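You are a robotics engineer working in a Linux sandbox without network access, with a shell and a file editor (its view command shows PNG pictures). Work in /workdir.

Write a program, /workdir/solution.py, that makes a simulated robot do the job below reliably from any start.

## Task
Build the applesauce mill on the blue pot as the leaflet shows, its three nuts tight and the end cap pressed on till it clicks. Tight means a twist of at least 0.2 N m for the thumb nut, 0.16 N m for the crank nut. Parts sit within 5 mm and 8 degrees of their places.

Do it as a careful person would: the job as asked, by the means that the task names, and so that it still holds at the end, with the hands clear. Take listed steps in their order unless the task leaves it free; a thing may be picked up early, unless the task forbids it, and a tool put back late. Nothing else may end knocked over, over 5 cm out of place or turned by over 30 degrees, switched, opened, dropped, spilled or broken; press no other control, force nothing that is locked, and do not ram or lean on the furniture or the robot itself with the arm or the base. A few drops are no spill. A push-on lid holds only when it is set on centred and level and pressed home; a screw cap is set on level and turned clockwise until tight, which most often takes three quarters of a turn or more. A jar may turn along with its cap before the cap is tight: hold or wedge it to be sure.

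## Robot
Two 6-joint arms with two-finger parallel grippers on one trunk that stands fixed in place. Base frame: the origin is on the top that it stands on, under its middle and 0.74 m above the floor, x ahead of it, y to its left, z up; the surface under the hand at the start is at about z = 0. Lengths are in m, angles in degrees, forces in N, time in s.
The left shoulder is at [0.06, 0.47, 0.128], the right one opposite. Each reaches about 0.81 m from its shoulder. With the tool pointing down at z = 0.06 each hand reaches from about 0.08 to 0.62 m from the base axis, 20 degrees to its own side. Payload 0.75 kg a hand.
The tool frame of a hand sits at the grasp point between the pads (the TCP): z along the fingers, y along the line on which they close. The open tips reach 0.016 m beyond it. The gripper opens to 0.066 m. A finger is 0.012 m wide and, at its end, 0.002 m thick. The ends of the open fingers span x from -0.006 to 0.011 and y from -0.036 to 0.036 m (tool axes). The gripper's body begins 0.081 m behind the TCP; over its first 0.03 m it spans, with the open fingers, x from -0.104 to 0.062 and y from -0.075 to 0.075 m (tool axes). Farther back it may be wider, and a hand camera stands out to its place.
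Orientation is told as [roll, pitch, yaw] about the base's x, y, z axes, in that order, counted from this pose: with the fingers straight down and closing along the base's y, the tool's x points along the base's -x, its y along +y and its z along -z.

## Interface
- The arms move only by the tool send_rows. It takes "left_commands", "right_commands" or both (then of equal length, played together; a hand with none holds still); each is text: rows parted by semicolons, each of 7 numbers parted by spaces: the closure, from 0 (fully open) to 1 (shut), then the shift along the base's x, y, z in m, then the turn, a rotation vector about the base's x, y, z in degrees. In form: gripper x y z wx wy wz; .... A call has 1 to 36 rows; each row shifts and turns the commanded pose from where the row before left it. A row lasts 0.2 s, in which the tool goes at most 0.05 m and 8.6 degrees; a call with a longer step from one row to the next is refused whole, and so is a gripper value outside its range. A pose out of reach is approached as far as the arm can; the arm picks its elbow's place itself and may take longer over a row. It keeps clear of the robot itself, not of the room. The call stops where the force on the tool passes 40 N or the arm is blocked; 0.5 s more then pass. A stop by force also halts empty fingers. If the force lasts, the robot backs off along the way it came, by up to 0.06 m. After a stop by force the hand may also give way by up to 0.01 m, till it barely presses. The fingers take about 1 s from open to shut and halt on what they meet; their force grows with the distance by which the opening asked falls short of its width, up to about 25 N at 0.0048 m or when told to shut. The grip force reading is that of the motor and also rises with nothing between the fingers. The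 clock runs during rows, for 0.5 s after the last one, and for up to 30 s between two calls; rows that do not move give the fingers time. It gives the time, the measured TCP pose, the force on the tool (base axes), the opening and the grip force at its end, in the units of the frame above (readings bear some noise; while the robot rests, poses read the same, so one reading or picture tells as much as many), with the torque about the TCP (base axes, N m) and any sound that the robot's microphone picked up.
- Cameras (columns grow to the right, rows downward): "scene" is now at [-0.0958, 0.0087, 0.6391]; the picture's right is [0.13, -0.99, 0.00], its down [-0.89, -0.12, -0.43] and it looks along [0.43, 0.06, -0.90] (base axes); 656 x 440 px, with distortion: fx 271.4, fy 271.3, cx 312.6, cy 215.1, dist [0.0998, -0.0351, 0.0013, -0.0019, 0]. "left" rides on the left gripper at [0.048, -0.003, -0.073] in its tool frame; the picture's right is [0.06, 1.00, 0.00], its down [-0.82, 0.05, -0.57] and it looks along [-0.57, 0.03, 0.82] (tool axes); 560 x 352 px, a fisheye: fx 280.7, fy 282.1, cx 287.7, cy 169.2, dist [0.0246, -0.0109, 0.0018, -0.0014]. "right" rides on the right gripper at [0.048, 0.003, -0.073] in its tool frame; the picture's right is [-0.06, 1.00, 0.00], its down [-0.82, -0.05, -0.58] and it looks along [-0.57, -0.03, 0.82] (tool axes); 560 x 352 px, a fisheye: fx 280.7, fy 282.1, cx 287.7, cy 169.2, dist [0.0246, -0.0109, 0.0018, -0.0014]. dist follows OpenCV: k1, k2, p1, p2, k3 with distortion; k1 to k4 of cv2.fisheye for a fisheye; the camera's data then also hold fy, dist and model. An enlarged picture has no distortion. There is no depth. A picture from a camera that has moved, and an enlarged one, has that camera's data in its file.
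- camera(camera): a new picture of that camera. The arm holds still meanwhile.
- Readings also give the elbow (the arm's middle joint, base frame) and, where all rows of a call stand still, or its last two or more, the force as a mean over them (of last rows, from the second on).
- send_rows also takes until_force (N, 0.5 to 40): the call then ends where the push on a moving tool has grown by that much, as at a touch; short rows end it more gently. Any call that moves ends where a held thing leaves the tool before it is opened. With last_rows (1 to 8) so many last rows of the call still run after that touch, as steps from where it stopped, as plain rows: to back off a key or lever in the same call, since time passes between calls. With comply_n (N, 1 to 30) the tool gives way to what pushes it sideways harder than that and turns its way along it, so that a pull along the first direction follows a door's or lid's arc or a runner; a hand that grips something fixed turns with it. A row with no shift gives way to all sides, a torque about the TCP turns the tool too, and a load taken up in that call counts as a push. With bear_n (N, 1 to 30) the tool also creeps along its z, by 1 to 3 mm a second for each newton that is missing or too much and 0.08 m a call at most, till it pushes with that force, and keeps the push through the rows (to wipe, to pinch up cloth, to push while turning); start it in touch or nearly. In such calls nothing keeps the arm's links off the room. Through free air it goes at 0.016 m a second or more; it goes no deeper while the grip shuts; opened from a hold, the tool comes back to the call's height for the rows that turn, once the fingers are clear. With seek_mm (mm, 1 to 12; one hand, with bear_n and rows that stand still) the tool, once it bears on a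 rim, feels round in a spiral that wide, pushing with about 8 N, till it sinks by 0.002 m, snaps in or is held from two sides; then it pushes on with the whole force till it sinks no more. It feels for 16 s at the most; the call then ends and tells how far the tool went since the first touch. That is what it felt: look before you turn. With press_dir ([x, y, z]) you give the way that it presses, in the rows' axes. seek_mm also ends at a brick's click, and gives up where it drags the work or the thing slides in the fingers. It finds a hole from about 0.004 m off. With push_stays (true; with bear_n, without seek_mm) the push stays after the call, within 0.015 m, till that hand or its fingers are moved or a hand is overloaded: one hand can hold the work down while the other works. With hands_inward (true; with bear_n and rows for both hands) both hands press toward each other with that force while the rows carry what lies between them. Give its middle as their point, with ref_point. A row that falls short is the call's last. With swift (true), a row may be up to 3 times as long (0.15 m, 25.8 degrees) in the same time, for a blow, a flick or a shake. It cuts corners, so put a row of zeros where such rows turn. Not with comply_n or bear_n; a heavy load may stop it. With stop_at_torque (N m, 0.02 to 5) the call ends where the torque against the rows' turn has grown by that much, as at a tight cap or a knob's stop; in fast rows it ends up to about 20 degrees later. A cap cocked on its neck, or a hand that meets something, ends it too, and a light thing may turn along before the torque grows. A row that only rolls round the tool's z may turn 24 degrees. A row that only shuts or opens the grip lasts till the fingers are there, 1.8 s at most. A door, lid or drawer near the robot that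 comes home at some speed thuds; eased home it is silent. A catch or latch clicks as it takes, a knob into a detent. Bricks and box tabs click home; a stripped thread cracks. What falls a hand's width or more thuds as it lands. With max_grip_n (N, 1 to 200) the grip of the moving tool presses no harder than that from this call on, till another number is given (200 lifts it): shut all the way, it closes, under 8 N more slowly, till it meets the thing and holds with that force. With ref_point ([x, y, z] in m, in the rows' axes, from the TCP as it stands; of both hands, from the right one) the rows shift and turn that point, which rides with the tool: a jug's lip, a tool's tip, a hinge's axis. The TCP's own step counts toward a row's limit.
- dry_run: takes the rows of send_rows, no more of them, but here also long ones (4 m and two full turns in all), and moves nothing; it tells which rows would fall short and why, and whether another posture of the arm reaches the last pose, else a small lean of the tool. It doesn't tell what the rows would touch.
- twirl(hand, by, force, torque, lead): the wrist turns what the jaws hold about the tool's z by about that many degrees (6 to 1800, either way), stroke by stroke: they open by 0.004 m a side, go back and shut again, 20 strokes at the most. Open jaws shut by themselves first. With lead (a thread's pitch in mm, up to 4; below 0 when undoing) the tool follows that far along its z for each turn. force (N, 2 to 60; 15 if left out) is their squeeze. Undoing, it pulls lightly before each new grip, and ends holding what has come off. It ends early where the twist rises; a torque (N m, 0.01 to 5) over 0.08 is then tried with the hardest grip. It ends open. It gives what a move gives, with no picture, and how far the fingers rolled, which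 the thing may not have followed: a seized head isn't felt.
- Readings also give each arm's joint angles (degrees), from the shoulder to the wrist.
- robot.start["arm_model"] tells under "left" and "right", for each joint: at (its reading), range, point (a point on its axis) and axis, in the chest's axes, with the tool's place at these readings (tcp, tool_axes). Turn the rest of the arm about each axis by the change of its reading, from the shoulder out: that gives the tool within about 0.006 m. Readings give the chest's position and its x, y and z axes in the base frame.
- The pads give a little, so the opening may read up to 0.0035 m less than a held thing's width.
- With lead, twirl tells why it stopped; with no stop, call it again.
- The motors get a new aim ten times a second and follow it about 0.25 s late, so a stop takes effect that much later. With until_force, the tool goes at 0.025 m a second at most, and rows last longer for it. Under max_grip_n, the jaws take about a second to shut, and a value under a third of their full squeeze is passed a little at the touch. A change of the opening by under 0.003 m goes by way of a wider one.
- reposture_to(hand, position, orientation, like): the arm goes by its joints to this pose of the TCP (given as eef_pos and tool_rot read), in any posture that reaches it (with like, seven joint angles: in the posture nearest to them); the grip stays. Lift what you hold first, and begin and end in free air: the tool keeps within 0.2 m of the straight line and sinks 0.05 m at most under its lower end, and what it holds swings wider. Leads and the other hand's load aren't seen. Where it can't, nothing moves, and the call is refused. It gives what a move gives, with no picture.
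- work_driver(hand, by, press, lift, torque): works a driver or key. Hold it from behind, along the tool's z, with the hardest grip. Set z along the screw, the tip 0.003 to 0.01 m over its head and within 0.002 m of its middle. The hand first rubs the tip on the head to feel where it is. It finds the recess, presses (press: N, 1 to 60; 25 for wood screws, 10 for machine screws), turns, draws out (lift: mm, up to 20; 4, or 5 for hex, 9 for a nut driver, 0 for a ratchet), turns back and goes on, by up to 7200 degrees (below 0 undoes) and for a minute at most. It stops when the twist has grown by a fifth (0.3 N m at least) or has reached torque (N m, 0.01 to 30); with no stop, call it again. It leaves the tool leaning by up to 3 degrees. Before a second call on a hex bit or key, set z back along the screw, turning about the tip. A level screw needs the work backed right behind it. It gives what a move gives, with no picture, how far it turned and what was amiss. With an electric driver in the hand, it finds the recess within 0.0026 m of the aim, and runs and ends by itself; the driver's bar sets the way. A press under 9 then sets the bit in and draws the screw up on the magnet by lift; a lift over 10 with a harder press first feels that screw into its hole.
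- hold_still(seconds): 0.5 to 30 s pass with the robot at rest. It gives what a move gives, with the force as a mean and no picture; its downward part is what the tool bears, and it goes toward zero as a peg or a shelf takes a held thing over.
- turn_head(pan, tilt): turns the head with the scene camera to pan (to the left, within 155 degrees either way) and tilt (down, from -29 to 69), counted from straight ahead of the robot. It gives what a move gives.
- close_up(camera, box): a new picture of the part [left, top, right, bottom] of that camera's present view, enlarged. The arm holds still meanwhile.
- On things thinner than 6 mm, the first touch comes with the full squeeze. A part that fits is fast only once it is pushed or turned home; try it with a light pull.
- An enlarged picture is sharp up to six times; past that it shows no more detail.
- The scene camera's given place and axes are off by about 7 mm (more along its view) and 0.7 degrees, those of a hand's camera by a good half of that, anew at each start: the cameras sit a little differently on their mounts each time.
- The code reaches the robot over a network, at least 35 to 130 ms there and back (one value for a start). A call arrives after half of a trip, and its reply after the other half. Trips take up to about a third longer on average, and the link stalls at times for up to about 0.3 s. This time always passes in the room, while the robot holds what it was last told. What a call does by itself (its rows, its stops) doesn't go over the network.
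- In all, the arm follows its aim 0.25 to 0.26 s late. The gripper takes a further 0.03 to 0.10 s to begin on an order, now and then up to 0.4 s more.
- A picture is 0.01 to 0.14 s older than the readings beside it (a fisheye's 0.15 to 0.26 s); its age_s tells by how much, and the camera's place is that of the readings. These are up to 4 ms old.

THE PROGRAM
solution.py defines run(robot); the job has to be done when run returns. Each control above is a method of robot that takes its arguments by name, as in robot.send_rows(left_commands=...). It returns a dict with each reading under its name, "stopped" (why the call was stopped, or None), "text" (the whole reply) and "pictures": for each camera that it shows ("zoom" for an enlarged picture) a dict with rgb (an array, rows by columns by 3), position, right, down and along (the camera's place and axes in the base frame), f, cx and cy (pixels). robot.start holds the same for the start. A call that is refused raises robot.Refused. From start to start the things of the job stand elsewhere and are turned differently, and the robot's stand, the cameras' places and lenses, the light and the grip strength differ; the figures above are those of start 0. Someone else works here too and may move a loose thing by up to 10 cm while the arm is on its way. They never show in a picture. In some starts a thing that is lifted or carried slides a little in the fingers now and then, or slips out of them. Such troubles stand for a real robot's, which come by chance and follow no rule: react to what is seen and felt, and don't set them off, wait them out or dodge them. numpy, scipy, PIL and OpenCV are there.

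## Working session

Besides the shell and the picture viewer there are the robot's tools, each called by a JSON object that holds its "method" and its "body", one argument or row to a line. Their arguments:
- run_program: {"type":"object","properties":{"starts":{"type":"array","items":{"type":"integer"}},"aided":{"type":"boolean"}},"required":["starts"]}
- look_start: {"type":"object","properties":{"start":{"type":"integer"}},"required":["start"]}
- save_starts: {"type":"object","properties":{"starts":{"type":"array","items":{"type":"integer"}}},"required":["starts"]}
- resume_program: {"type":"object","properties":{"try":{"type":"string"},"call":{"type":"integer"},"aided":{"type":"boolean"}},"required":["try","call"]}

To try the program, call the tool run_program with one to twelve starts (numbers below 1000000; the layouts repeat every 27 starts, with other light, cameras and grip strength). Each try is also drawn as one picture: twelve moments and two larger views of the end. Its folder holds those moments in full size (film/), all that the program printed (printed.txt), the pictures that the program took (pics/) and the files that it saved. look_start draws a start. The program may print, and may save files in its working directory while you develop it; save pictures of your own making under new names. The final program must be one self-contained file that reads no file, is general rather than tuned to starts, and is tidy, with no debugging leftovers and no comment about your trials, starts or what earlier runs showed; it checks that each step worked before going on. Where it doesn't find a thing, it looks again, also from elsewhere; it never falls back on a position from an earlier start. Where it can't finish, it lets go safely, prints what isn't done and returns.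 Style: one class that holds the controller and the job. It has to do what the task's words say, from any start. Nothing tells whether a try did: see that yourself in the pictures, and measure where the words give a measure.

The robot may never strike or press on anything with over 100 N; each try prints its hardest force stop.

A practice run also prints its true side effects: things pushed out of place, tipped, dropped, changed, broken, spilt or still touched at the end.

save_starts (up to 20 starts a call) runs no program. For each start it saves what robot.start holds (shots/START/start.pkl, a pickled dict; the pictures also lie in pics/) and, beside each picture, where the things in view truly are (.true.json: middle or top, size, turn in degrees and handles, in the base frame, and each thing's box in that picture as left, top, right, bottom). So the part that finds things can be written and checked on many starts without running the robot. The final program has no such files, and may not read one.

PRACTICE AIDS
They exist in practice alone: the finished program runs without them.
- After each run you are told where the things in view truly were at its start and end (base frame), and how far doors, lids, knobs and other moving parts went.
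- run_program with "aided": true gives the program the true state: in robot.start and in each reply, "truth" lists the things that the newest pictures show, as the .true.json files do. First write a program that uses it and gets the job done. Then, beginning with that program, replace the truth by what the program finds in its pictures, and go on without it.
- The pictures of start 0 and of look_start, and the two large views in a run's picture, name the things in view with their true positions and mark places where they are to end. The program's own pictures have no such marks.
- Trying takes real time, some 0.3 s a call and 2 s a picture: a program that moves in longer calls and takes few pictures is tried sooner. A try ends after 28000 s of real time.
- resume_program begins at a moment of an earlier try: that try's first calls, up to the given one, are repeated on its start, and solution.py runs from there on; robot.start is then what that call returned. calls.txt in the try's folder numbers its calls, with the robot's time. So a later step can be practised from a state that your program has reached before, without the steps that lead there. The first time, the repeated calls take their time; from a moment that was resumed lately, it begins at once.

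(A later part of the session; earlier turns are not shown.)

```bash
cd /workdir && cat src/40_plan.py src/50_search.py
```

```text
    # ---- Planning ----

    @staticmethod
    def skin(shape, gap):
        """Points all over a shape's surface."""
        points = []
        for kind, corners, centre in shape:
            if kind == 'lathe':
                for a, b in zip(corners, np.roll(corners, -1, 0)):
                    for r, z in np.linspace(a, b, int(norm(b - a) / gap) + 2):
                        angles = np.linspace(0, 2 * np.pi, int(2 * np.pi * r / gap) + 6)
                        points.append(centre + np.c_[r * np.cos(angles), r * np.sin(angles), z + 0 * angles])
            elif kind == 'hull':
                for triangle in corners[ConvexHull(corners).simplices]:
                    count = int(norm(np.ptp(triangle, axis=0)) / gap) + 1
                    i, j = np.tril_indices(count + 1)
                    points.append(np.c_[count - i, i - j, j] @ triangle / count)
        points = np.vstack(points)
        return points[np.unique(np.round(points / gap * 1.5), axis=0, return_index=True)[1]]

    def cells(self, points):
        return tuple(np.clip(np.round((points[:, :2] - self.MAP_CORNER) / self.CELL), 0, np.subtract(self.MAP, 1))
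                     .astype(int).T)

    def held(self, hand):
        return [name for name in self.things() if hand in self.chain(name)]

    def load(self, hand):
        """Points on what a hand holds, in its frame."""
        return np.vstack([np.zeros((0, 3)), *[moved(self.where(n, hand), self.skins[n][::5]) for n in self.held(hand)]])

    def relief(self, but=(), hands=()):
        """Height maps of what stands on the table: as it is, and swollen by ever wider margins."""
        heights, but = np.full(self.MAP, -1, np.float32), (*but, *self.held('left'), *self.held('right'))
        points = np.vstack([moved(self.where(name), self.skins[name]) for name in self.things() if name not in but]
                           + [moved(self.where(hand), self.skin(self.shape(hand), 0.005)) for hand in hands])
        np.maximum.at(heights, self.cells(points), points[:, 2].astype(np.float32))
        return np.array([cv2.dilate(heights, cv2.getStructuringElement(cv2.MORPH_ELLIPSE, (2 * n + 1,) * 2))
                         + 0.7 * n * self.CELL for n in (0, 1, 2, 4, 7)])

    def crowding(self, hand, posture, opening, relief, load=None):
        """A cost for how near the arm comes to anything; infinite where it would touch."""
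        _, elbow, wrist, tool = self.links(hand, posture)
        finger = self.finger + (0, opening / 2, 0)
        forearm = np.linspace(elbow[:3, 3], wrist[:3, 3], 25) - (0, 0, 0.04)
        bulk = np.vstack([moved(tool, self.body), forearm])
        points = np.vstack([bulk, *[moved(tool, p) for p in (finger, finger * (1, -1, 1), load) if p is not None]])
        cells = self.cells(points)
        near = (relief[:, cells[0], cells[1]] > points[:, 2]).sum(1)
        if near[0] or bulk[:, 2].min() < 0.008:
            return np.inf
        return near ** 0.3 @ (0, 6, 3, 1, 0.3) + 300 * max(0, (self.unknown[cells] - points[:, 2]).max())

    def strain(self, hand, tool, opening, rise, relief, load=None):
        """A cost for working at a pose and rising from it; infinite where that can't be done."""
        postures = np.array([self.posture(hand, shift(z=z) @ tool) for z in (0, rise)])
        room = self.joint_room(postures - np.degrees(self.errors[hand + ' arm'][:6])).min(0)
        if room.min() < 0:
            return np.inf
        return (np.exp(-room / 6).sum() * 6 + abs(postures[0, [3, 5]]) @ (0.03, 0.02)
                + self.crowding(hand, postures[0], opening, relief, load))

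    def tool_at(self, point, azimuth, tilt=0.0, side=0.0):
        """The tool with its pads at a point; its camera looks toward the azimuth, and its fingers tilt that way."""
        return pose((0, 0, azimuth), point) @ pose((side, 0, 0)) @ pose((0, -tilt, 0)) @ self.DOWN @ shift(*-self.PAD)

    def grasps(self, name, tilts):
        """The ways to hold a part: each with a cost and the tool's pose in the part's frame."""
        for tilt, (rank, z) in itertools.product(tilts, enumerate(self.PARTS[name].pads)):
            cost = (tilt / 15) ** 2 + 2 * rank
            z = MM * max(z, 5 + 0.03 * abs(tilt))
            if name == 'collar':
                for a, way in itertools.product(range(0, 360, 15), (90, -90)):
                    yield cost, spin(a) @ self.tool_at((0.068, 0, z), way, tilt)
            elif name == 'bowl':
                for a, half, way in itertools.product(range(30, 151, 15), (0, 180), (1, -1)):
                    yield cost, spin(a + half) @ self.tool_at((0.0665, 0, z), 90 * way, tilt, 21 * way)
            elif name in ('bar', 'crank'):
                for (order, x), a in itertools.product(enumerate((0, -15, 15) if name == 'bar' else (26, 34)), (0, 180)):
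                    yield cost + 4 * bool(order), self.tool_at((x * MM, 0, z), a, tilt)
                for a in range(0, 360, 30) if name == 'crank' else ():
                    yield cost + 30, self.tool_at((0.06, 0, 0.028), a, tilt)
            else:
                for a in range(0, 360, 15):
                    grasp = self.tool_at((0, 0, z), a, tilt)
                    yield cost, grasp @ shift(self.PAD[0]) if 'nut' in name and not tilt else grasp

    def gap(self, name):
        """The opening with which the fingers go over a part."""
        return (self.PARTS[name].width + (24 if name == 'bowl' else 14)) * MM

    def options(self, hand, name, places, rise, tilts, relief):
        """For each grasp, the cost of the best of these places for the part, and that place."""
        known, result = {}, []
        for cost, grasp in self.grasps(name, tilts):
            strains = []
            for place in places:
                key = ((place @ grasp).round(4) + 0).tobytes()
                if key not in known:
                    known[key] = self.strain(hand, place @ grasp, self.gap(name), rise, relief)
                strains.append(known[key])
            result.append((cost + min(strains) + self.random.uniform(0, 3 * self.setbacks), grasp, places[np.argmin(strains)]))
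        return result

    def best_move(self, hand, name, starts, ends, rise, tilts):
        """The cheapest way for a hand to take a part from one place to another: cost, hand, grasp and the end."""
        relief = self.relief(but=[name])
        picks = self.options(hand, name, starts, 0.03, tilts, relief)
        puts = self.options(hand, name, ends, rise, tilts, relief) if min(p[0] for p in picks) < np.inf else picks
        for (cost, grasp, start), (more, _, end) in sorted(zip(picks, puts), key=lambda pair: pair[0][0] + pair[1][0]):
            if cost + more == np.inf or self.clears_base(hand, start @ grasp):
                return cost + more, hand, grasp, end
        return np.inf, hand, None, None

    def clears_base(self, hand, tool):
        """Whether the robot lets the hand go to this pose, if that is close to the arm's own base."""
        outward = (tool[:3, 3] - self.shoulder[hand])[:2]
        if norm(outward) > 0.2:
            return True
        read = self.as_read(hand, tool)
        above = self.posture(hand, shift(*0.08 * unit(outward), 0.08) @ read)
        tools = [self.links(hand, posture)[3] for posture in np.linspace(self.aim[hand], above, 8)]
        tools += [shift(*-0.003 * unit(outward)) @ self.raised(hand, read, read[2, 3] + z) for z in (0.03, 0.015, 0)]
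        rows = [self.row(1 - 0.045 / self.WIDEST, step_between(*pair)) for pair in zip(tools, tools[1:])]
        return 'fall short' not in self.robot.dry_run(**{hand + '_commands': ';'.join(rows)})['text']

    def raised(self, hand, tool, height=0.0, inward=0.0):
        """The tool at that height at least, and drawn toward the shoulder by that much.

        It comes nearer still where the reach demands that, and draws away from the arm's own base as it rises.
        """
        rise, outward = max(0, height - tool[2, 3]), (tool[:3, 3] - self.shoulder[hand])[:2]
        result = shift(*unit(outward) * np.clip(0.142 - norm(outward), 0, rise), rise) @ tool
        wrist = result[:3, 3] - self.WRIST * tool[:3, 2] - self.shoulder[hand]
        excess = norm(wrist[:2]) - np.sqrt(max(0.596 ** 2 - wrist[2] ** 2, 0.01))
        return shift(*-unit(wrist[:2]) * max(excess, inward)) @ result

    def route(self, hand, goal):
        """A way up, across and down to a pose, no higher or longer than it takes to clear everything well."""
        relief, start, load = self.relief(hands=[self.other(hand)]), self.where(hand), self.load(hand)

        def crowding(tool):
            posture = self.posture(hand, tool)
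            overreach = np.maximum(-self.joint_room(posture) - 1, 0).sum()
            return self.crowding(hand, posture, self.opening[hand], relief, load) + 5 * overreach

        level = [(z, z, 0, 0, 0.5) for z in np.arange(0.14, 0.35, 0.02)]
        arched = self.random.uniform((0.08, 0.08, 0.14, 0, 0.2), (0.3, 0.3, 0.38, 0.15, 0.8), (150, 5))
        least, best = np.inf, None
        for tried, (first, last, top, inward, share) in enumerate([*level, *arched]):
            a, c = self.posture(hand, self.raised(hand, start, first)), self.posture(hand, self.raised(hand, goal, last))
            b = self.posture(hand, self.raised(hand, self.links(hand, a + share * (c - a))[3], top, inward))
            across = [self.links(hand, posture)[3] for posture in (a, *self.sweep(a, b), *self.sweep(b, c))]
            up, down = self.line(start, across[0], 0.03), self.line(across[-1], goal, 0.025)
            length, worst = 0.3 * len(up + across + down), 0
            for tool in self.random.permutation(across):
                worst = max(worst, crowding(tool))
                if length + worst >= least:
                    break
            if length + worst < least and all(crowding(tool) < np.inf for tool in up + down[:-1]):
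                least, best, clear = length + worst, up + across[1:] + down, worst < 3
            if best is not None and clear and tried >= len(level) - 1:
                break
        if best is None:
            raise Mishap(f'the {hand} hand finds no free way')
        return best

    @staticmethod
    def sweep(a, b):
        return list(np.linspace(a, b, int(abs((b - a) / (4.5, 5, 6, 8, 8, 8)).max()) + 2)[1:])

    @staticmethod
    def line(a, b, length):
        """Poses along the straight way from a to b, in steps of that length at most."""
        step = step_between(a, b)
        count = int(np.ceil(max(norm(step[:3]) / length, norm(step[3:]) / 6) - 0.01))
        return [stepped(a, step * (i + 1) / count) for i in range(count)]

    # ---- Finding things on the table ----

    def miscolour(self, picture, name, T, careful=True):
        """A penalty for how unlike its own colour a thing would look at pose T in the camera's frame."""
        camera, points = picture['camera'], moved(T, self.skins[name][::len(self.skins[name]) // 200 + 1])
        if careful:
            points = points[self.in_sight(moved(self.where(camera), points), camera, but=[name])]
        pixels = self.project(picture, points)
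        x, y = pixels[self.inside(picture, pixels)].astype(int).T
        if len(x) < 10:
            return 1
        if 'level' not in picture:
            picture['level'] = np.log(np.median(picture['rgb'][::8, ::8], (0, 1)) + 8).mean()
        red, green, blue = np.log(np.median(picture['rgb'][y, x], 0) + 8)
        usual, leeway = next(colour for names, colour in self.COLOURS.items() if name in names)
        tint = np.array([(red + green + blue) / 3 - picture['level'], red - green, blue - green])
        return 0.04 * max(0, norm((tint - usual) / leeway) ** 2 - 1)

    def table_view(self, picture, offset=(0, 0, 0)):
        """The homography from a place on the table to the pixel of the point that lies at an offset from it."""
        lens = np.array([(picture['f'], 0, picture['cx']), (0, picture['f'], picture['cy']), (0, 0, 1)])
        return lens @ (inv(self.where(picture['camera'])) @ shift(*offset))[:3, [0, 1, 3]]

    def scan(self, picture, name):
        """Tries the model at all places on the table that an enlarged picture shows; gives the best, with scores."""
        camera, maps = self.where(picture['camera']), self.edge_maps(picture, 2)
        size = maps.shape[2] // 3, maps.shape[1] // 3
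        onto_table = inv(self.table_view(picture)) @ np.diag([3, 3, 1])

        def place(x, y):
            point = onto_table @ (x, y, 1)
            return shift(*point[:2] / point[2])

        scores, stances = [], self.stances(name)
        for stance in stances:
            T = inv(camera) @ place(size[0] / 2, size[1] / 2) @ stance
            eye = inv(T)[:3, 3]
            points, tangents, lifted = self.outline(self.SHAPES[name], eye, np.ptp(self.skins[name], axis=0).max() / 14)
            seen = np.flatnonzero(~self.hidden(self.SHAPES[name], lifted, eye))
            seen = seen[::len(seen) // 70 + 1]
            bins = self.traced(picture, T, points[seen], tangents[seen])[2]
            scores.append(sum(cv2.warpPerspective(maps[b], self.table_view(picture, point) @ onto_table, size, borderValue=0.1,
                                                  flags=cv2.INTER_NEAREST | cv2.WARP_INVERSE_MAP)
                              for b, point in zip(bins, moved(stance, points[seen]))) / len(seen))
        best, which = np.max(scores, 0), np.argmax(scores, 0)
        peaks = np.argwhere((best == cv2.dilate(best, np.ones((7, 7)))) & (best > 0.15))
        poses = [(best[y, x], place(x, y) @ stances[which[y, x]]) for y, x in sorted(peaks, key=lambda p: -best[tuple(p)])[:40]]
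        return [(score - self.miscolour(picture, name, inv(camera) @ T, False), T) for score, T in poses]

    def stances(self, name):
        """The poses in which a thing may stand with its middle over the origin."""
        turns = {'pot': range(0, 180, 12), 'bowl': range(0, 180, 9), 'paddle': range(0, 180, 12), 'bar': range(0, 180, 5),
                 'crank': range(0, 360, 10), 'holder': range(0, 90, 10)}.get(name, [0])
        return [spin(turn) @ shift(-0.03 * (name == 'crank')) for turn in turns]

    def vacant(self, name, T):
        """Whether a thing could stand at this pose, on the table and clear of all that is known."""
        points = moved(T, self.skins[name][::5])
        low = [moved(self.where(other), self.skins[other]) for other in self.things() if other != name]
        low = np.vstack([np.zeros((1, 3)), *[p[p[:, 2] < 0.03] for p in low]])
        on_table = (np.clip(points[:, :2], *self.TABLE) == points[:, :2]).all(1).mean() > 0.1
        return on_table and (KDTree(low).query(points, distance_upper_bound=0.004)[0] < 1).mean() < 0.15

    def forget(self, name):
        for other in [other for other in self.things() if name in self.chain(other)]:
            del self.local[other]

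    def best_turn(self, picture, name, T):
        """The turn about its own axis with which a thing at pose T in the camera's frame matches the picture best."""
        def score(turn):
            pixels, _, bins, _ = self.traced(picture, T @ turn, *self.visible_outline(picture, name, T @ turn))
            x, y = np.round(pixels).astype(int).T
            return (self.edge_maps(picture, 2)[bins, y, x] - 0.2).sum()

        return max((spin(a) for a in range(0, 180, 3)), key=score)

    def claim(self, camera, name, guess):
        """Looks closely at a guess. If the thing is there, it is known from now on."""
        turn = {'leaflet': 1.5, 'other leaflet': 1.5}.get(name, 7 if len(self.stances(name)) > 1 else 0)
        self.add_frame(name, None, guess, spread((4, 4, 0.2), (0.3, 0.3, turn)))
        picture = self.take(camera, self.around(name, 0.025))
        found = picture and self.fit(picture, name, self.where(name, camera), self.doubt(name, camera))
        if found and name in ('pot', 'bowl', 'paddle'):
            self.local[name] = guess @ self.best_turn(picture, name, found['pose'])
            found = self.fit(picture, name, self.where(name, camera), self.doubt(name, camera))
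        if found and name == 'crank':
            turn = pose((0, 0, 180), (0.06, 0, 0))
            other = self.fit(picture, name, self.where(name, camera) @ turn, self.doubt(name, camera))
            if other and other['quality'] > found['quality']:
                found, self.local[name] = other, guess @ turn
        if not (found and found['quality'] - self.miscolour(picture, name, found['pose']) > 0.5
                and self.vacant(name, self.where(camera) @ found['pose'])):
            self.forget(name)
            return False
        self.loosen(name, spread((30, 30, 0), 0) + spread(3, 1) * ('leaflet' in name))
        self.learn(name, camera, found['information'], found['pull'])
        if name == 'holder' and 'spindle' not in self.local:
            self.add_frame('spindle', name, shift(z=0.005), spread((0.4, 0.4, 0.2), (0.7, 0.7, 5)))
        return True

    def search(self, pictures, names):
        """Finds those of the things that are not known yet and that the pictures show."""
        camera = pictures[0]['camera']
        for name in [name for name in self.SOUGHT if name in names and name not in self.local]:
            guesses = [guess for picture in pictures for guess in self.scan(picture, name) if guess[0] > 0.24]
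            tried = []
            for _, T in sorted(guesses, key=lambda g: (sum(norm(g[1][:2, 3] - p) < 0.015 for p in self.misses), -g[0])):
                if len(tried) == 3 + self.setbacks:
                    break
                points = moved(T, self.skins[name][::len(self.skins[name]) // 60 + 1])
                if (all(norm(points.mean(0) - middle) > 0.012 for middle in tried)
                        and self.in_sight(points, camera).mean() > 0.25 and self.vacant(name, T)):
                    tried.append(points.mean(0))
                    if self.claim(camera, name, T):
                        break

    def table_tiles(self):
        corners = itertools.product(((-0.02, 0.33), (0.27, 0.75)), ((0.17, 0.62), (-0.19, 0.24), (-0.56, -0.12)))
        return [self.take('scene camera', list(itertools.product(x, y, [0]))) for x, y in corners]

    def chart_clutter(self, tiles):
        """Sharp edges on the table that no known thing explains are other people's things, of unknown height."""
        cell = np.array([(0, self.CELL, self.MAP_CORNER[0]), (self.CELL, 0, self.MAP_CORNER[1]), (0, 0, 1)])
        edges = np.zeros(self.MAP, np.float32)
        for tile in tiles:
            tint = np.log(tile['smooth'] + 25)
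            steps = norm(cv2.morphologyEx(tint, cv2.MORPH_GRADIENT, np.ones((4, 4))), axis=2)
            edges = np.maximum(edges, cv2.warpPerspective(cv2.dilate(steps, np.ones((3, 3))), self.table_view(tile) @ cell,
                                                          self.MAP[::-1], flags=cv2.WARP_INVERSE_MAP))
        places = np.indices(self.MAP).reshape(2, -1).T * self.CELL + self.MAP_CORNER
        clutter = (edges > 0.3).ravel()
        for offset in 0.011 * np.array([(0, 0), (1, 1), (1, -1), (-1, 1), (-1, -1), (1, 0), (-1, 0), (0, 1), (0, -1)]):
            clutter[clutter] = self.in_sight(np.pad(places[clutter] + offset, ((0, 0), (0, 1))), 'scene camera')
        clutter = cv2.morphologyEx(clutter.reshape(self.MAP).astype(np.float32), cv2.MORPH_CLOSE, np.ones((9, 9)))
        self.unknown = 0.065 * cv2.dilate(cv2.medianBlur(clutter, 5), np.ones((5, 5)))
        # Behind the hindmost thing there may be a wall, and the robot keeps its arms well off its mast.
        self.unknown[np.flatnonzero((self.relief()[0] >= 0).any(1))[-1]:] = 0.4
        self.unknown[(norm(places - (-0.02, 0), axis=1) < 0.07).reshape(self.MAP)] = 0.3

    def viewpoint(self, places, hope):
        """The hand and the pose from which most of the hopeful places can be seen, and which of them those are."""
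        relief, views = self.relief(), []
        for place in self.random.choice(places, 150, p=hope / hope.sum()):
            hand, tilt = self.HANDS[self.random.integers(2)], self.random.uniform(-10, 25)
            tool = self.tool_at(place, bearing(place - self.shoulder[hand]) + self.random.uniform(-100, 100), tilt)
            tool = tool @ shift(0.03, 0, -self.random.uniform(0.15, 0.28))
            strain = self.strain(hand, tool, self.WIDEST, 0, relief)
            if strain < 12:
                camera = tool @ self.local[hand + ' camera']
                x, y, z = moved(inv(camera), places).T
                seen = (abs(x) < 0.7 * z) & (-0.6 * z < y) & (y < -0.05 * z)
                seen[seen] = self.in_sight(places[seen], None, self.HANDS, camera[:3, 3])
                views.append((hope @ seen / (1 + strain / 30), hand, tool, seen))
        if not views:
            raise Mishap('no hand can look at the table')
        return max(views, key=lambda view: view[0])[1:]

    def hunt(self, names, looks):
        """Looks for missing things with the hands' cameras, first where the scene camera can't see or a thing was last."""
        (x0, y0), (x1, y1) = self.TABLE
        places = np.mgrid[x0 + 0.03:x1 - 0.02:0.015, y0 + 0.05:y1 - 0.02:0.015, 0.003:0.004].reshape(3, -1).T
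        places = places[self.relief()[1][self.cells(places)] < 0]
        hope = np.where(self.in_sight(places, 'scene camera'), 0.03, 1)
        for name in set(names) & set(self.origin):
            hope[norm((places - self.origin[name][:3, 3])[:, :2], axis=1) < 0.13] *= 40
        for _ in range(looks):
            if all(name in self.local for name in names):
                break
            hand, tool, seen = self.viewpoint(places, hope)
            hope[seen] *= 0.02
            self.use(hand)
            self.open_to(hand, self.WIDEST)
            self.travel(hand, tool)
            camera = self.where(hand + ' camera')
            self.search([self.take(hand + ' camera', moved(camera, [(x - 0.36, -0.65, 1), (x + 0.36, 0.1, 1)]))
                         for x in (-0.5, 0, 0.5)], names)

    def lose(self, name):
        """Notes that a thing is not where it was believed to be."""
        name = 'holder' if self.parent[name] == 'holder' else name
        self.origin[name] = self.where(name)
        self.misses.append(self.origin[name][:2, 3])
        self.forget(name)

    def review(self):
        """Looks whether the things on the table still stand where they were, and finds those that were moved."""
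        tiles, camera = self.table_tiles(), 'scene camera'
        loose = [name for name in self.SOUGHT[2:] if name in self.local and not self.parent[name]]
        for name in [name for name in loose if name != 'pot' or self.mill() == ['pot']]:
            fits = [self.fit(tile, name, self.where(name, camera), self.doubt(name, camera)) for tile in tiles]
            if max((fit['quality'] for fit in fits if fit), default=1) < 0.45:
                before = dict(self.local), self.cov.copy()
                self.forget(name)
                self.search(tiles, [name])
                if name not in self.local:
                    self.local, self.cov = before

    def locate(self, name):
        """Finds a missing thing: near where it was last, anywhere on the table, or at last from close by."""
        if name == 'spindle':
            self.forget('holder')
        name = 'holder' if name == 'spindle' else name
        self.park_both()
        if name in self.origin:
            corners = np.array(list(itertools.product((-0.13, 0.13), (-0.13, 0.13), [0])))
            picture = self.take('scene camera', corners + self.origin[name][:3, 3] * (1, 1, 0))
            if picture:
                self.search([picture], [name])
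        if name not in self.local:
            self.search(self.table_tiles(), [name])
        self.hunt([name], 12)
        if name not in self.local:
            raise Mishap(f'the {name} is nowhere to be seen')

    def survey(self):
        """Gets the arms out of the way and finds all that is on the table."""
        for hand in self.HANDS:
            self.reset_aim(hand)
            self.learn_mount(hand)
            self.park(hand)
        self.note(self.robot.turn_head(pan=0, tilt=57))
        self.add_frame('scene camera', None, self.given_pose(self.take('scene camera')), spread((6, 6, 10), 0.7))
        self.search([self.take('scene camera', [(0.7, 2, 0.6), (0, -2, 0)])], self.SOUGHT[:2])
        tiles = self.table_tiles()
        self.search(tiles, self.SOUGHT[2:])
        self.hunt(self.SOUGHT[2:], 8)
        self.chart_clutter(tiles)
```

```bash
cd /workdir && cat dev.py ed.py build.sh full.py; cat sm.py lg.sh lo.sh
```

```text
import sys,pickle,time,os; sys.path.insert(0,'/workdir')
from mill import *
np.set_printoptions(precision=2,suppress=True,linewidth=200)
NAMES={'enamel pot':'pot','pot collar':'collar','mill bowl':'bowl','sieve disc':'sieve','spindle':'spindle','spindle holder':'holder','sweep paddle':'paddle','spring':'spring','thrust washer':'washer','bridge bar':'bar','bearing bush':'bush','crank':'crank','wooden grip':'grip','thumb nut':'first thumb nut','crank nut':'crank nut','end cap':'cap'}
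def truth_poses(truth):
    out={}
    for t in truth:
        n=NAMES.get(t['name'])
        if not n: continue
        if n in out: n='second thumb nut'
        T=shift(*t['centre'][:2],t['foot_top_z'][0])@spin(t['yaw'])
        out[n]=T@shift(-.0301) if n=='crank' else T
    return out
def overlay(m,pic,founds,label=''):
    im=cv2.cvtColor(np.clip(pic['rgb']*min(3,235/np.percentile(pic['rgb'],99)),0,255).astype(np.uint8),cv2.COLOR_RGB2BGR)
    for i,(n,f) in enumerate(founds):
        if f is None: continue
        for p,s in zip(f['pixels'],f['support']):
            cv2.circle(im,(int(round(p[0]*8)),int(round(p[1]*8))),6,(0,255,0) if s>.4 else (255,0,255),-1,cv2.LINE_AA,3)
        t='%s q%.2f s%.1f'%(n,f['quality'],f['surprise'])
        cv2.putText(im,t,(4,34+16*i),0,.5,(0,0,0),3); cv2.putText(im,t,(4,34+16*i),0,.5,(0,255,255),1)
    cv2.putText(im,label,(4,16),0,.5,(0,0,0),3); cv2.putText(im,label,(4,16),0,.5,(255,255,255),1)
    return im

class Counted:
    def __init__(self,robot,owner,n=0): self._r=robot; self._o=owner; self.n=n; self.start=robot.start; self.Refused=robot.Refused; self.truth={}; self.seen={}; self.t=0; self.wall={}
    def __getattr__(self,k):
        f=getattr(self._r,k)
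        def g(**kw):
            t=time.time(); r=f(**kw); self.n+=1; self.wall[k]=self.wall.get(k,0)+time.time()-t
            if r.get('truth'): self.truth=r['truth']
            for t in self.truth:
                o=self.seen.get((t['name'],0,0,0)); n=NAMES.get(t['name'])
                if o and n and norm(np.subtract(o['centre'],t['centre']))>.006 and max(t['foot_top_z'][0],o['foot_top_z'][0])<.002 and self._o.parent.get(n) not in('left','right'): self._o.log('MOVED',n,o['centre'],t['centre'],t['tilt'])
                self.seen[t['name'],*np.round(t['centre'],2)*('thumb' in t['name'])]=t
            self.t=r.get('time_s',self.t)
            if k not in('camera','close_up','dry_run'):
                extra=[l for l in r['text'].split('\n') if l and not l.startswith(('left_','right_','time_s','chest','head pan','truth','left joints allow','right joints allow','stops so far'))]
                extra=[l for l in extra if not l.startswith(('Done','All '))or len(l)>40]
                if r['stopped'] or extra: self._o.log('   TEXT',k,r['stopped'],extra)
            return r
        return g
class Dev(MillBuilder):
    def __init__(self,robot,state=None):
        self.f=open('log.txt','w',buffering=1); self.pic=None; os.makedirs('ov',exist_ok=True); os.makedirs('st',exist_ok=True); self.t0=time.time(); self.watching=None; self.ctx={}
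        if state:
            st=pickle.load(open('/workdir/runs/'+state,'rb'))
            class R: start=pickle.load(open('/workdir/shots/0/start.pkl','rb'))
            super().__init__(R); self.robot=Counted(robot,self,st.pop('n')); self.__dict__.update(st)
        else: super().__init__(Counted(robot,self))
    def log(self,*a): print('%d %.0f'%(self.robot.n,self.robot.t),*a,file=self.f)
    def state(self,but=()): return dict({k:v for k,v in self.__dict__.items() if k not in ('f','pic','fs','robot','skins','body','finger','t0','random',*but)},n=self.robot.n)
    def save(self,tag,**ctx):
        self.ctx=ctx; pickle.dump(self.state(),open('st/%s.pkl'%tag.replace(' ','_'),'wb')); self.log('SAVE',tag,'wall %.0f'%(time.time()-self.t0))
    def flush(self):
        if self.pic is not None:
            cv2.imwrite('ov/%04d.jpg'%self.pic['n'],overlay(self,self.pic,self.fs,'%d %s'%(self.pic['n'],self.pic['camera'])))
            self.log(' PIC',self.pic['n'],self.pic['camera'][:5],'; '.join('%s q%.2f s%.1f n%d'%(n,f['quality'],f['surprise'],len(f['pixels'])) for n,f in self.fs if f))
        self.pic=None
    def take(self,camera,points=None):
        self.flush(); self.pic=super().take(camera,points); self.fs=[]
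        if self.pic:
            self.pic['n']=self.robot.n
            pickle.dump(dict(self.state(('lens','unknown')),pic={k:(cv2.imencode('.jpg',v,[1,97])[1] if k=='rgb' else v) for k,v in self.pic.items() if k!='smooth'}),open('st/p%04d.pkl'%self.robot.n,'wb'))
        return self.pic
    def fit(self,*a,**k):
        f=super().fit(*a,**k); self.tried=getattr(self,'tried',[])[-3:]+[f]; return f
    def learn(self,name,within,information,pull):
        self.used=next((f for f in getattr(self,'tried',[]) if f and f['information'] is information),None); super().learn(name,within,information,pull)
    def measure(self,pic,name,**k):
        self.tried=[]; self.used=None; r=super().measure(pic,name,**k); f=self.used or (self.tried or [None])[0]
        self.fs.append((name+('' if r else '!')+('*' if self.used and f is not self.tried[0] else ''),f)); self.tried=[]; self.used=None; return r
    def look(self,*a,**k):
        r=super().look(*a,**k); self.flush(); self.off(); return r
    def off(self,*a):
        if self.watching: self.log('    off',self.offset(self.watching),*a)
    def follow(self,hand,tools,*a,**k):
        pre=(self.aim[hand].copy(),self.posture(hand,self.read[hand]),[self.posture(hand,self.as_read(hand,t)) for t in tools],self.droop[hand].copy())
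        r=super().follow(hand,tools,*a,**k)
        pickle.dump((self.robot.n,hand,*pre,self.aim[hand].copy(),self.posture(hand,self.read[hand]),(a or [k.get('free',True)])[0],self.held(hand),r[hand+'_ft_force'],r[hand+'_ft_torque']),open('moves.pkl','ab'))
        if tools: self.log('  mv',hand[0],len(tools),'err',(step_between(tools[-1],self.where(hand))[:3]*1e3).round(1),'lead',self.lead(hand).round(1),'F',r[hand+'_ft_force'],'op',r[hand+'_opening'],*(['off',self.offset(self.watching).round(1)] if self.watching else []))
        return r
    def show_truth(self,names):
        for t in self.robot.truth:
            n=NAMES.get(t['name'])
            if n in names or (n and 'thumb' in n and 'second thumb nut' in names): self.log('TRUE',n,t['centre'],'yaw',t['yaw'],'tilt',t['tilt'],t['foot_top_z'],'| est',(self.where(n)[:3,3]*1e3).round(1),'yaw %.1f tilt %.1f'%(bearing(self.where(n)[:,0]),lean(self.where(n))))
    def pick(self,hand,name,grasp):
        self.log('PICK',name,hand,'tilt %.0f'%(180-lean(grasp))); super().pick(hand,name,grasp)
        self.log('HELD',name,step_between(inv(grasp),self.where(name,hand))*[1e3,1e3,1e3,1,1,1],self.opening[hand])
    def insert(self,hand,name,*a):
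        if self.watching!=name: self.save('held '+name,hand=hand,name=name)
        self.watching=name; return super().insert(hand,name,*a)
    def roll(self,hand,angle,pace):
        t=super().roll(hand,angle,pace); self.log('  roll %.0f to %.0f T %.2f'%(angle,self.aim[hand][5],t),'lead',self.lead(hand).round(1),self.opening[hand]); return t
    def tighten(self,name):
        self.save('tighten '+name); super().tighten(name); self.log('DONE tight',name); self.show_truth(self.mill())
    def revolve(self,name,heading):
        self.save('revolve '+name); self.log('REVOLVE',name,round(self.heading(name)),round(heading)); super().revolve(name,heading)
    def line_up(self,*a):
        self.log('LINE',a[1],round(a[2],1)); return super().line_up(*a)
    def add_part(self,name):
        self.save('before '+name); super().add_part(name)
    def inspect(self,name,*a,**k):
        try: super().inspect(name,*a,**k)
        finally: self.watching=None
        self.show_truth(self.mill())
    def review(self):
        b={n:self.where(n) for n in self.things()}; t=time.time(); super().review(); self.flush()
        self.log('REVIEW','%.0fs'%(time.time()-t),[(n,((self.where(n)-T)[:2,3]*1e3).round()) for n,T in b.items() if norm((self.where(n)-T)[:2,3])>.004])
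    def stir(self,*a):
        r=super().stir(*a); self.log('STIR',r); return r
    def survey(self):
        super().survey(); self.check_survey()
    def report(self,problem):
        import traceback; self.flush(); self.watching=None; self.log('MISHAP',repr(problem)); self.save('mishap %d'%self.robot.n); traceback.print_exc(file=self.f)
        self.mishaps=getattr(self,'mishaps',0)+1
        if self.mishaps>9: raise SystemExit
    def press_cap(self):
        self.save('press'); super().press_cap(); self.log('DONE click'); self.show_truth(self.mill())
    def refind(self,picture,name,frame,*a,**k):
        b=self.local[frame]; t=time.time(); super().refind(picture,name,frame,*a,**k)
        if time.time()-t>.7 or b is not self.local[frame]: self.log('REFIND',name,(untwist(inv(b)@self.local[frame])*[1e3,1e3,1e3,57,57,57])[[0,1,5]].round(),'%.1fs'%(time.time()-t))
    def claim(self,camera,name,guess):
        self.tried=[]; r=super().claim(camera,name,guess); f=max(filter(None,self.tried[-2 if name=='crank' else -1:]),key=lambda f:f['quality'],default=None)
        self.log('CLAIM',name,guess[:2,3],r,f and 'q%.2f c%.2f'%(f['quality'],self.miscolour(self.pic,name,f['pose'])))
        self.fs.append((name+('' if r else '!'),f)); self.flush(); return r
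    def check_survey(self):
        TP=truth_poses(list(self.robot.seen.values())); bad=[]
        for n,T in TP.items():
            if n not in self.local: bad.append(n+' MISSING'); continue
            e=min(norm((self.where(n)-X)[:2,3]) for k,X in TP.items() if k[-9:]==n[-9:]); p=self.PARTS[n].period if n!='pot' else 180
            a=abs(wrapped(bearing(T[:,0])-bearing(self.where(n)[:,0]),p)) if p else 0
            if e>.02 or a>8: bad.append('%s %.0fmm %.0fdeg'%(n,e*1e3,a))
        self.log('SURVEY',bad,[self.where(n)[:2,3] if n in self.local else None for n in self.SOUGHT[:2]],'wall %.0f'%(time.time()-self.t0))
        r=self.relief()[0]; im=np.dstack([np.clip(r*800+80,0,255)*(r>=0)]*3); im[...,2]+=self.unknown*3000; cv2.imwrite('map.png',im.clip(0,255).astype(np.uint8)[300:70:-1,430:70:-1])
    def aided_start(self):
        import json
        for h in self.HANDS: self.learn_mount(h)
        for h in self.HANDS: self.park(h)
        self.note(self.robot.turn_head(pan=4,tilt=57)); p=self.take('scene camera')
        self.add_frame('scene camera',None,self.given_pose(p),spread((6,6,10),.7))
        TP=truth_poses(self.robot.truth); TP['holder']=TP['spindle']@shift(z=-.005)
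        from t_plan import LF
        S=int(os.getcwd().split('start')[-1].split('_')[0])
        for n,T in TP.items(): self.add_frame(n,None,T,spread((4,4,.2),(.3,.3,3 if n not in self.PARTS or self.PARTS[n].period else .1)))
        self.add_frame('leaflet',None,shift(*LF[S%27]),spread((15,15,1),(.5,1,1)))
        for n in ('pot','collar','bowl','bar','leaflet'): self.look('scene camera',n,.03,self.near(n,.15))

def load(run,tag,cls=MillBuilder,_base={}):
    import glob
    st=pickle.load(open(glob.glob('/workdir/runs/%s*/st/%s.pkl'%(run,tag if isinstance(tag,str) else 'p%04d'%tag))[0],'rb'))
    if not _base:
        class R: start=pickle.load(open('/workdir/shots/0/start.pkl','rb'))
        _base.update(MillBuilder(R).__dict__)
    m=cls.__new__(cls); m.__dict__.update(_base); m.__dict__.update(st)
    if 'pic' in st:
        m.pic['rgb']=cv2.imdecode(m.pic['rgb'],1); m.pic['smooth']=cv2.GaussianBlur(m.pic['rgb'].astype(np.float32),(0,0),.8)
    return m
def sub(f,a,b,n=1):
    f='/workdir/'+(f if f.endswith('.py') else __import__('glob').glob('/workdir/src/%s*.py'%f)[0][9:]); s=open(f).read(); assert s.count(a)>=1 and (n==0 or s.count(a)==n),(f,a,s.count(a)); open(f,'w').write(s.replace(a,b))
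def method(f,name,new):
    """replace (or with new='' delete) a method"""
    import re,glob
    f=glob.glob('/workdir/src/%s*.py'%f)[0]; s=open(f).read()
    m=re.search(r'(    @staticmethod\n)?    def %s\(.*?(?=\n    (def |@|# ----)|\Z)'%name,s,re.S); assert m,name
    open(f,'w').write(s[:m.start()]+(new.strip('\n')+'\n' if new else '')+s[m.end()+(0 if new else 1):])
#!/bin/sh
cd /workdir && cat src/*.py > mill.py && python3 -c "import mill"
import sys; sys.path.insert(0,'/workdir')
from dev import *
def run(robot):
    Dev(robot).build()
import sys,glob,re
for d in sorted(glob.glob('/workdir/runs/%s*'%sys.argv[1])):
    out=[];last=None;cnt=0
    for l in open(d+'/log.txt'):
        w=l.split(None,3)
        if not l[0].isdigit() or len(w)<4: continue
        k,r=w[2],w[3].strip().replace('first thumb nut','tn1').replace('second thumb nut','tn2')
        if k=='LINE':
            n,h=r.rsplit(' ',1)
            if last==n: cnt+=1
            else: last,cnt,first=n,1,w[0]
            if cnt>1+(n in('washer','bush')):
                t='%s %s x%d@%s'%(first,n,cnt,h)
                if out and out[-1].startswith(first+' '+n+' x'): out[-1]=t
                else: out.append(t)
        elif k=='SURVEY' and (not r.startswith('[]') or w[0]!='35'): out.append(w[0]+' SURVEY '+r.split('[array')[0].split('[None')[0])
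        elif k in('MISHAP','MOVED','STIR') or k=='REVIEW' and '[]' not in r: out.append(w[0]+' '+k[:3]+' '+r.replace('RuntimeError','')[:90])
        elif k=='TEXT': out.append(w[0]+' '+re.sub(r'send_rows None|hand out of reach, approached as far as the arm can','',r)[:110])
    print(d.split('/')[-1],'; '.join(out))
#!/bin/sh
# lg.sh RUN from to [width]
awk -v a=$2 -v b=$3 '$1>=a && $1<=b' /workdir/runs/$1*/log.txt | grep -v 'None \["[a-z]* joints allow' | sed 's/  */ /g;s/\[ /[/g;s/\. / /g;s/first thumb nut/tn1/g;s/second thumb nut/tn2/g' | cut -c1-${4:-230}
#!/bin/sh
# lo.sh RUN from to: compact log
/workdir/lg.sh $1 $2 $3 400 | sed -E 's/lead \[[^]]*\] F \[[^],]*, [^],]*, ([^]]*)\]/F\1/; s/ n[0-9]+//g; s/^([0-9]+) [0-9]+ /\1 /; s/PIC [0-9]+ //; s/ q0\./ ./g' | grep -vE "TRUE" | cut -c1-${4:-150}
```

```bash
cd /workdir && sed -n 268,296p src/60_job.py; ls runs | tail -15; du -sh runs; df -h /workdir | tail -1; cat t_held.py
```

```text
                                         range(0, self.PARTS[name].period or 1, 30)):
            place = pose((0, 0, a), (x, y, 0))
            cells = self.cells(moved(place, self.skins[name][::9]))
            reach = {hand: norm((place[:3, 3] - self.shoulder[hand])[:2]) for hand in self.HANDS}
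            if free[cells].min() > 0.012:
                best.append((min(free[cells].min(), known[cells].min() + 0.01, 0.04) + 0.3 * min(tall[self.cells(place[None, :3, 3])][0], 0.1)
                             - max(0, reach['left'] - 0.55) - 0.3 * max(0, reach['right'] - 0.55), len(best), place))
        return [place for _, _, place in sorted(best, reverse=True)]

    def set_down(self, hand, name, place):
        self.travel(hand, shift(z=0.025) @ place @ self.where(hand, name))
        self.look(hand + ' camera', name)
        for z in (0.006, -0.003):
            goal = shift(z=z) @ place @ self.where(hand, name)
            self.follow(hand, self.line(self.where(hand), goal, 0.005), z > 0, rest=1)
        self.release(hand, name, None)
        T = self.where(name)
        self.add_frame(name, None, pose((0, 0, bearing(T[:, 0])), (*T[:2, 3], 0)), spread((2, 2, 0.2), (0.3, 0.3, 2)))

    def put_back(self, hand, name):
        """Sets a part down where the hand can, however it holds it, and leaves it to be found afresh."""
        places, relief, period = [self.origin[name]], self.relief(), self.PARTS[name].period
        if name != 'spindle':
            places = [place for place in places if place[2, 3] < 0.01 and self.vacant(name, place)]
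            places = [place @ spin(a) for place in places + self.relay_spot(name)[:60:4] for a in range(0, 360, period or 30)]
        self.origin[name] = min(places, key=lambda place: self.strain(
            hand, place @ self.where(hand, name), self.gap(name), 0.03, relief))
        self.set_down(hand, name, self.origin[name])
        self.park(hand)
033_start205
033_start206
033_start211
034_start193
034_start197
034_start208
034_start209
034_start210
034_start212
034_start213
034_start214
034_start220
034_start224
034_start228
034_start233
18G	runs
/dev/vda        252G   19G   63G  24% /
from dev import *
import glob,re
for run in sys.argv[1:]:
  for d in sorted(glob.glob('runs/%s*'%run)):
    r=d[5:]
    for l in open(d+'/log.txt'):
        mm=re.match(r'\d+ \d+ +PIC (\d+) (\w+) +(.*)',l)
        if not mm: continue
        for name in re.findall(r'([a-z ]+)[*!]+ q',mm[3].split('; ')[-1]):
            name=name.strip(); m=load(r,int(mm[1]))
            if m.parent.get(name) not in m.HANDS or name not in m.local: continue
            cam=m.pic['camera']
            for n in m.landmarks():
                if n!=name and len(mm[3].split('; '))>1: m.measure(m.pic,n)
            T,D=m.where(name,cam),m.doubt(name,cam)
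            f=m.fit(m.pic,name,T,D); gs=[g for g in (m.fit(m.pic,name,T,D+m.leeway(name)) for _ in range(2)) if g]
            if not f or not gs: continue
            g=max(gs,key=lambda g:g['quality']); P=inv(m.local[name])@shift(*m.PAD)
            st=untwist(inv(P)@inv(T)@g['pose']@P)*[1e3,1e3,1e3,57,57,57]
            print(r[2]+r[9:],mm[1],cam[0],name[-9:],'q%.2f s%.1f n%d'%(f['quality'],f['surprise'],len(f['support'])),'-> q%.2f s%.1f n%d'%(g['quality'],g['surprise'],len(g['support'])),'dE %.0f'%((g['support']-.55).sum()-(f['support']-.55).sum()),'x%.1f z%.1f a%.0f'%tuple(st[[0,2,4]]),'!' if name+'!' in l else '',flush=True)
```

```bash
cd /workdir && for r in 197 228; do echo == $r; n=$(grep -m1 'PICK cap left' runs/034_start$r/log.txt | cut -d' ' -f1); ./lo.sh 034_start$r $n $((n+45)) 170; done
```

```text
== 197
991 mv r 5 err [0.4 0.1 -2.3] F-6.3 op 0.0318
991 PICK cap left tilt 0
992 mv r 29 err [-0.5 -1 -1.2] F4.4 op 0.0318
994 mv l 31 err [-0.5 1.9 1.5] F4.9 op 0.0659
995 left cap .77 s0.9
996 mv l 4 err [0.2 1.5 -4.8] F3.9 op 0.0319
997 left cap .79 s0.5
998 mv l 2 err [0.2 2.3 -3.8] F3.8 op 0.0319
999 mv l 1 err [-0.2 2.2 -2.7] F0.6 op 0.0319
1000 mv l 1 err [0.4 -1.4 0.8] F-0.8 op 0.0319
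1001 mv l 1 err [0.7 -1.5 -0.6] F0.2 op 0.0319
1003 mv l 4 err [-0.7 -0.2 -7 ] F-6.4 op 0.0168
1004 left cap .83 s0.1
1004 HELD cap [1.64 -0.11 -0.71 -0.04 0.08 -0.69] 0.0168
1004 SAVE held cap wall 2497
1005 mv l 13 err [-1.9 -0.4 0.4] F7.4 op 0.0168 off [-12.7 2 38.9 0.1 -0.1 -0.1]
1006 left bar .91 s0.7; bowl .94 s2.3; paddle .86 s0.8; crank .70 s1.6; grip .78 s3.5; tn2 .85 s5.2; cap* .77 s3.8
1006 off [-15.95 4.28 45.87 -12.23 14.8 -1.5 ]
1007 mv l 4 err [0.8 0.8 2.3] F-9.4 op 0.0168 off [-7.9 -9 26.7 -0.4 0.2 -0.2]
1008 scene bowl .96 s0.2; crank .81 s1.9; grip .78 s1.5; crank nut .61 s2.4; tn2 .66 s5.5; cap! .24 s4.8
1008 off [-7.83 -8.98 26.36 -0.58 0.65 -0.17]
1009 left bar .86 s1.2; bowl .90 s2.2; paddle .95 s3.0; crank .98 s1.6; grip .88 s1.1; tn2 .59 s1.5; cap* .84 s4.1
1009 off [1.7 0.31 22.11 5.7 -5.02 1.06]
1009 LINE cap 9
1010 mv l 2 err [2.2 0.8 -1.8] F8.2 op 0.0168 off [1.4 -1.8 17.5 0.4 -0.3 0.1]
1011 mv l 1 err [-0.3 0.1 -0.3] F7.2 op 0.0168 off [0.1 0.4 15.7 0.1 0 0.1]
1012 mv l 1 err [0 -0.6 -0.1] F7.5 op 0.0168 off [-0.6 -0.3 13.8 -0.1 0.1 -0.3]
1013 mv l 1 err [-0.3 -0.6 1 ] F6.7 op 0.0168 off [-0.8 0.2 13.4 -0.1 0.2 -0.1]
1014 mv l 1 err [1 0.6 -0.1] F1.7 op 0.0168 off [0.8 -0.9 11.4 -0.2 -0.1 0.1]
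1015 mv l 1 err [-1 0.3 -1.7] F6.1 op 0.0168 off [0.3 1 9.4 0 -0.4 0.1]
1016 mv l 1 err [-1.2 -0.8 -0.2] F-8.4 op 0.0168 off [-1 1.1 10.7 0.2 0.2 0.1]
1017 mv l 2 err [-0.8 0.4 -1.5] F6.9 op 0.0168 off [0.3 0.9 4.2 0.1 0.2 0 ]
1018 mv l 2 err [-0.2 0.7 1.6] F13.2 op 0.0168 off [0.6 0.2 -1.2 -0.1 0.1 -0.2]
1019 left bar .74 s0.4; bowl .86 s2.9; paddle .80 s2.2; grip .70 s3.0; tn2 .67 s1.4; cap* .70 s4.6
1019 off [-13.08 -11.6 -2.41 -8.51 6.84 3.71]
1022 mv l 5 err [-0.4 0.6 -0.1] F-9.0 op 0.0318 off [-12.5 -11.5 -2.2 -8.5 6.9 3.7]
1023 left bar .82 s0.7; bowl .87 s2.7; paddle .93 s1.1; crank* .75 s2.1; grip .90 s2.0; bush .74 s1.0; crank nut .58 s2.7; tn2 .57 s3.4; cap! .24 s4.1
1023 off [-0 0 -2.19 0 0 3.18]
1024 mv l 20 err [1.5 -0.6 0.6] F6.5 op 0.0318 off [-0 0 -2.2 0 0 3.2]
1026 scene bar .86 s1.2; bowl .90 s1.9; crank* .83 s2.9; grip .72 s5.0; bush .97 s1.6; crank nut .66 s3.8; tn2 .71 s1.4; cap! .17 s2.5
1026 off [0 0 -2.19 -0 0 3.18]
1026 MISHAP RuntimeError('the cap is not on the mill')
1026 SAVE mishap 1026 wall 2545
1032 scene 
1033 scene 
1034 scene 
1035 scene 
1036 scene 
== 228
1161 scene bar .94 s1.1; bowl .89 s1.5; paddle .75 s1.3; crank .70 s2.4; bush .88 s1.9; crank nut .63 s1.2; tn1 .66 s2.1; washer .69 s3.4; grip .75 s1.7
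1161 off [0.42 0.98 1.25 0.21 -0.13 -1.58]
1161 SAVE before cap wall 2602
1161 PICK cap left tilt 0
1162 mv l 32 err [-0.1 0.7 0.5] F3.8 op 0.0656
1163 left cap .83 s0.9
1164 mv l 4 err [-0.4 0.3 1.2] F4.0 op 0.032
1165 left cap .81 s0.2
1166 mv l 1 err [-0.6 0.1 0.5] F4.2 op 0.032
1167 mv l 2 err [0.8 0.3 -0.4] F4.3 op 0.032
1168 mv l 1 err [0.1 0.5 -0.5] F4.2 op 0.032
1170 mv l 4 err [-0.7 0 -3.9] F-6.1 op 0.0168
1171 left cap .81 s0.4
1171 HELD cap [-0.26 0.16 -0.78 -0.22 -0.38 -0.31] 0.0168
1171 SAVE held cap wall 2620
1172 mv l 14 err [0.7 1.5 -1 ] F4.7 op 0.0168 off [11.5 4.8 37.8 0.1 0.3 0.2]
1173 left bar .78 s0.6; bowl .94 s2.0; paddle .82 s0.8; crank .84 s1.0; grip .81 s2.7; tn1 .85 s4.4; cap* .78 s3.3
1173 off [10.43 5.16 45.91 -9.68 -14.55 0.1 ]
1174 mv l 3 err [0.8 0.6 1.8] F-7.4 op 0.0168 off [11 -5.3 26.2 -0.1 -0.4 0.1]
1175 scene bowl .96 s0.5; crank .73 s0.8; grip .72 s1.2; bush .91 s1.8; crank nut .64 s1.7; tn1 .73 s4.8; cap .46 s4.3
1175 off [13.37 -5.57 27.89 -0.48 -0.22 0.32]
1176 left bar .91 s5.5; bowl .94 s4.0; paddle .92 s3.7; crank* .95 s0.6; grip .89 s0.2; tn1 .55 s1.8; cap* .84 s4.4
1176 off [-1.18 0.87 23.95 5.24 6.28 -0.6 ]
1176 LINE cap 9
1177 mv l 2 err [1 -0.5 -2.3] F5.4 op 0.0168 off [1 0 16.8 0.2 0.3 0.1]
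1178 mv l 1 err [-0.1 0.4 -0.3] F5.5 op 0.0168 off [-0.2 0.3 15.7 0 -0 0.1]
1179 mv l 1 err [-0.2 0.6 -1.1] F6.3 op 0.0168 off [-0.4 0.6 12.9 -0 0.1 -0.1]
1180 mv l 1 err [-0.4 -0.3 0.3] F-1.4 op 0.0168 off [-0.2 -0.4 12.7 -0.1 -0.2 -0.1]
1181 mv l 2 err [-0.2 -0.5 -1.2] F3.9 op 0.0168 off [0 -0.6 6.4 -0.1 -0.1 0 ]
1182 mv l 2 err [0.7 -0.2 1.5] F13.4 op 0.0168 off [0.8 0 0.8 -0.2 -0.2 0 ]
1183 mv l 1 err [-0.1 0.4 3.6] F14.5 op 0.0168 off [-0 0.2 0.4 -0.2 -0.5 0 ]
1184 left bar .70 s0.8; bowl .85 s2.4; paddle .82 s2.0; grip .80 s1.8; tn1 .71 s1.1; cap* .84 s3.4
1184 off [-3.19 1.38 16.07 3.26 2.62 -2.25]
1185 mv l 2 err [-0.9 -0.1 0.5] F-5.4 op 0.0168 off [-3.8 0.4 24.5 3.2 2.5 -2.3]
1185 LINE cap 16.1
1186 mv l 1 err [-1.1 0.6 -0 ] F4.4 op 0.0168 off [-1.2 0.2 26 -0 -0.1 -0 ]
1187 mv l 1 err [-0.7 0.5 1 ] F4.0 op 0.0168 off [-0.9 0.1 24 -0.2 -0.1 0.1]
1188 mv l 1 err [-0.2 0.9 -0.3] F3.1 op 0.0168 off [-0.6 0.7 20.8 -0.1 -0.2 0.2]
1189 mv l 1 err [0.1 0.8 -0.2] F-7.5 op 0.0168 off [-0.2 0.8 19.5 0 0.1 -0.1]
1190 mv l 1 err [0.9 -1.1 -0.2] F2.4 op 0.0168 off [1.3 -0.6 18.2 -0.2 -0.2 -0.1]
1191 mv l 1 err [-0.9 0.4 -3.3] F5.5 op 0.0168 off [-1 0.3 15 0.2 0.4 -0.2]
1192 mv l 1 err [-0.7 0.4 -1.7] F-5.9 op 0.0168 off [-0.9 0.2 16.6 0.3 0.3 0.2]
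1193 mv l 2 err [-0.3 0 0.1] F3.6 op 0.0168 off [-0.4 -0.2 11.7 0.1 0.2 0.3]
1194 mv l 2 err [-0 0.3 0.6] F4.4 op 0.0168 off [-0.2 0.1 5.4 0.1 0.1 0.3]
1195 mv l 2 err [-0.5 -0.7 0.9] F4.3 op 0.0168 off [-0.2 -0.9 -2.2 0 -0.2 0.1]
1196 left bar .72 s0.6; bowl .85 s2.2; paddle .64 s1.6; grip .79 s3.0; tn1 .65 s0.9; cap! .14 s2.4
1197 REFIND cap [-0 -0 0.] 1.1s
1197 left cap! .10 s0.5
1197 off [2.26 2.13 -4.24 -2.25 -0.24 -1.49]
1198 left bar .74 s0.7; bowl .79 s1.0; paddle .65 s0.9; grip .84 s0.3; tn1 .79 s1.0; cap! .16 s2.5
1199 REFIND cap [3 -2 -0.] 1.7s
1199 left cap* .77 s3.3
1199 off [19.98 -8.47 -20.36 0.42 5.82 -1.07]
1202 mv l 5 err [0.2 -0.2 0.8] F-5.9 op 0.032 off [19.6 -8.6 -20.2 0.5 5.8 -1.1]
1203 left bar .85 s0.2; bowl .83 s2.5; paddle .93 s1.5; crank .85 s1.3; grip .89 s2.5; bush .81 s1.2; crank nut .64 s1.1; tn1 .76 s2.8
1203 off [-0 -0 -20.24 0 -0 -1.1 ]
1204 mv l 21 err [-0 -0.6 -1.1] F5.8 op 0.032 off [-0 -0 -20.2 0 -0 -1.1]
1206 scene bar .94 s0.6; bowl .89 s1.7; paddle .75 s2.4; crank .75 s3.0; grip .76 s1.4; bush .94 s1.5; crank nut .64 s2.7; tn1 .67 s0.7; washer .79 s4.4
1206 off [-0 -0 -20.24 -0 -0 -1.1 ]
1206 SAVE press wall 2697
```

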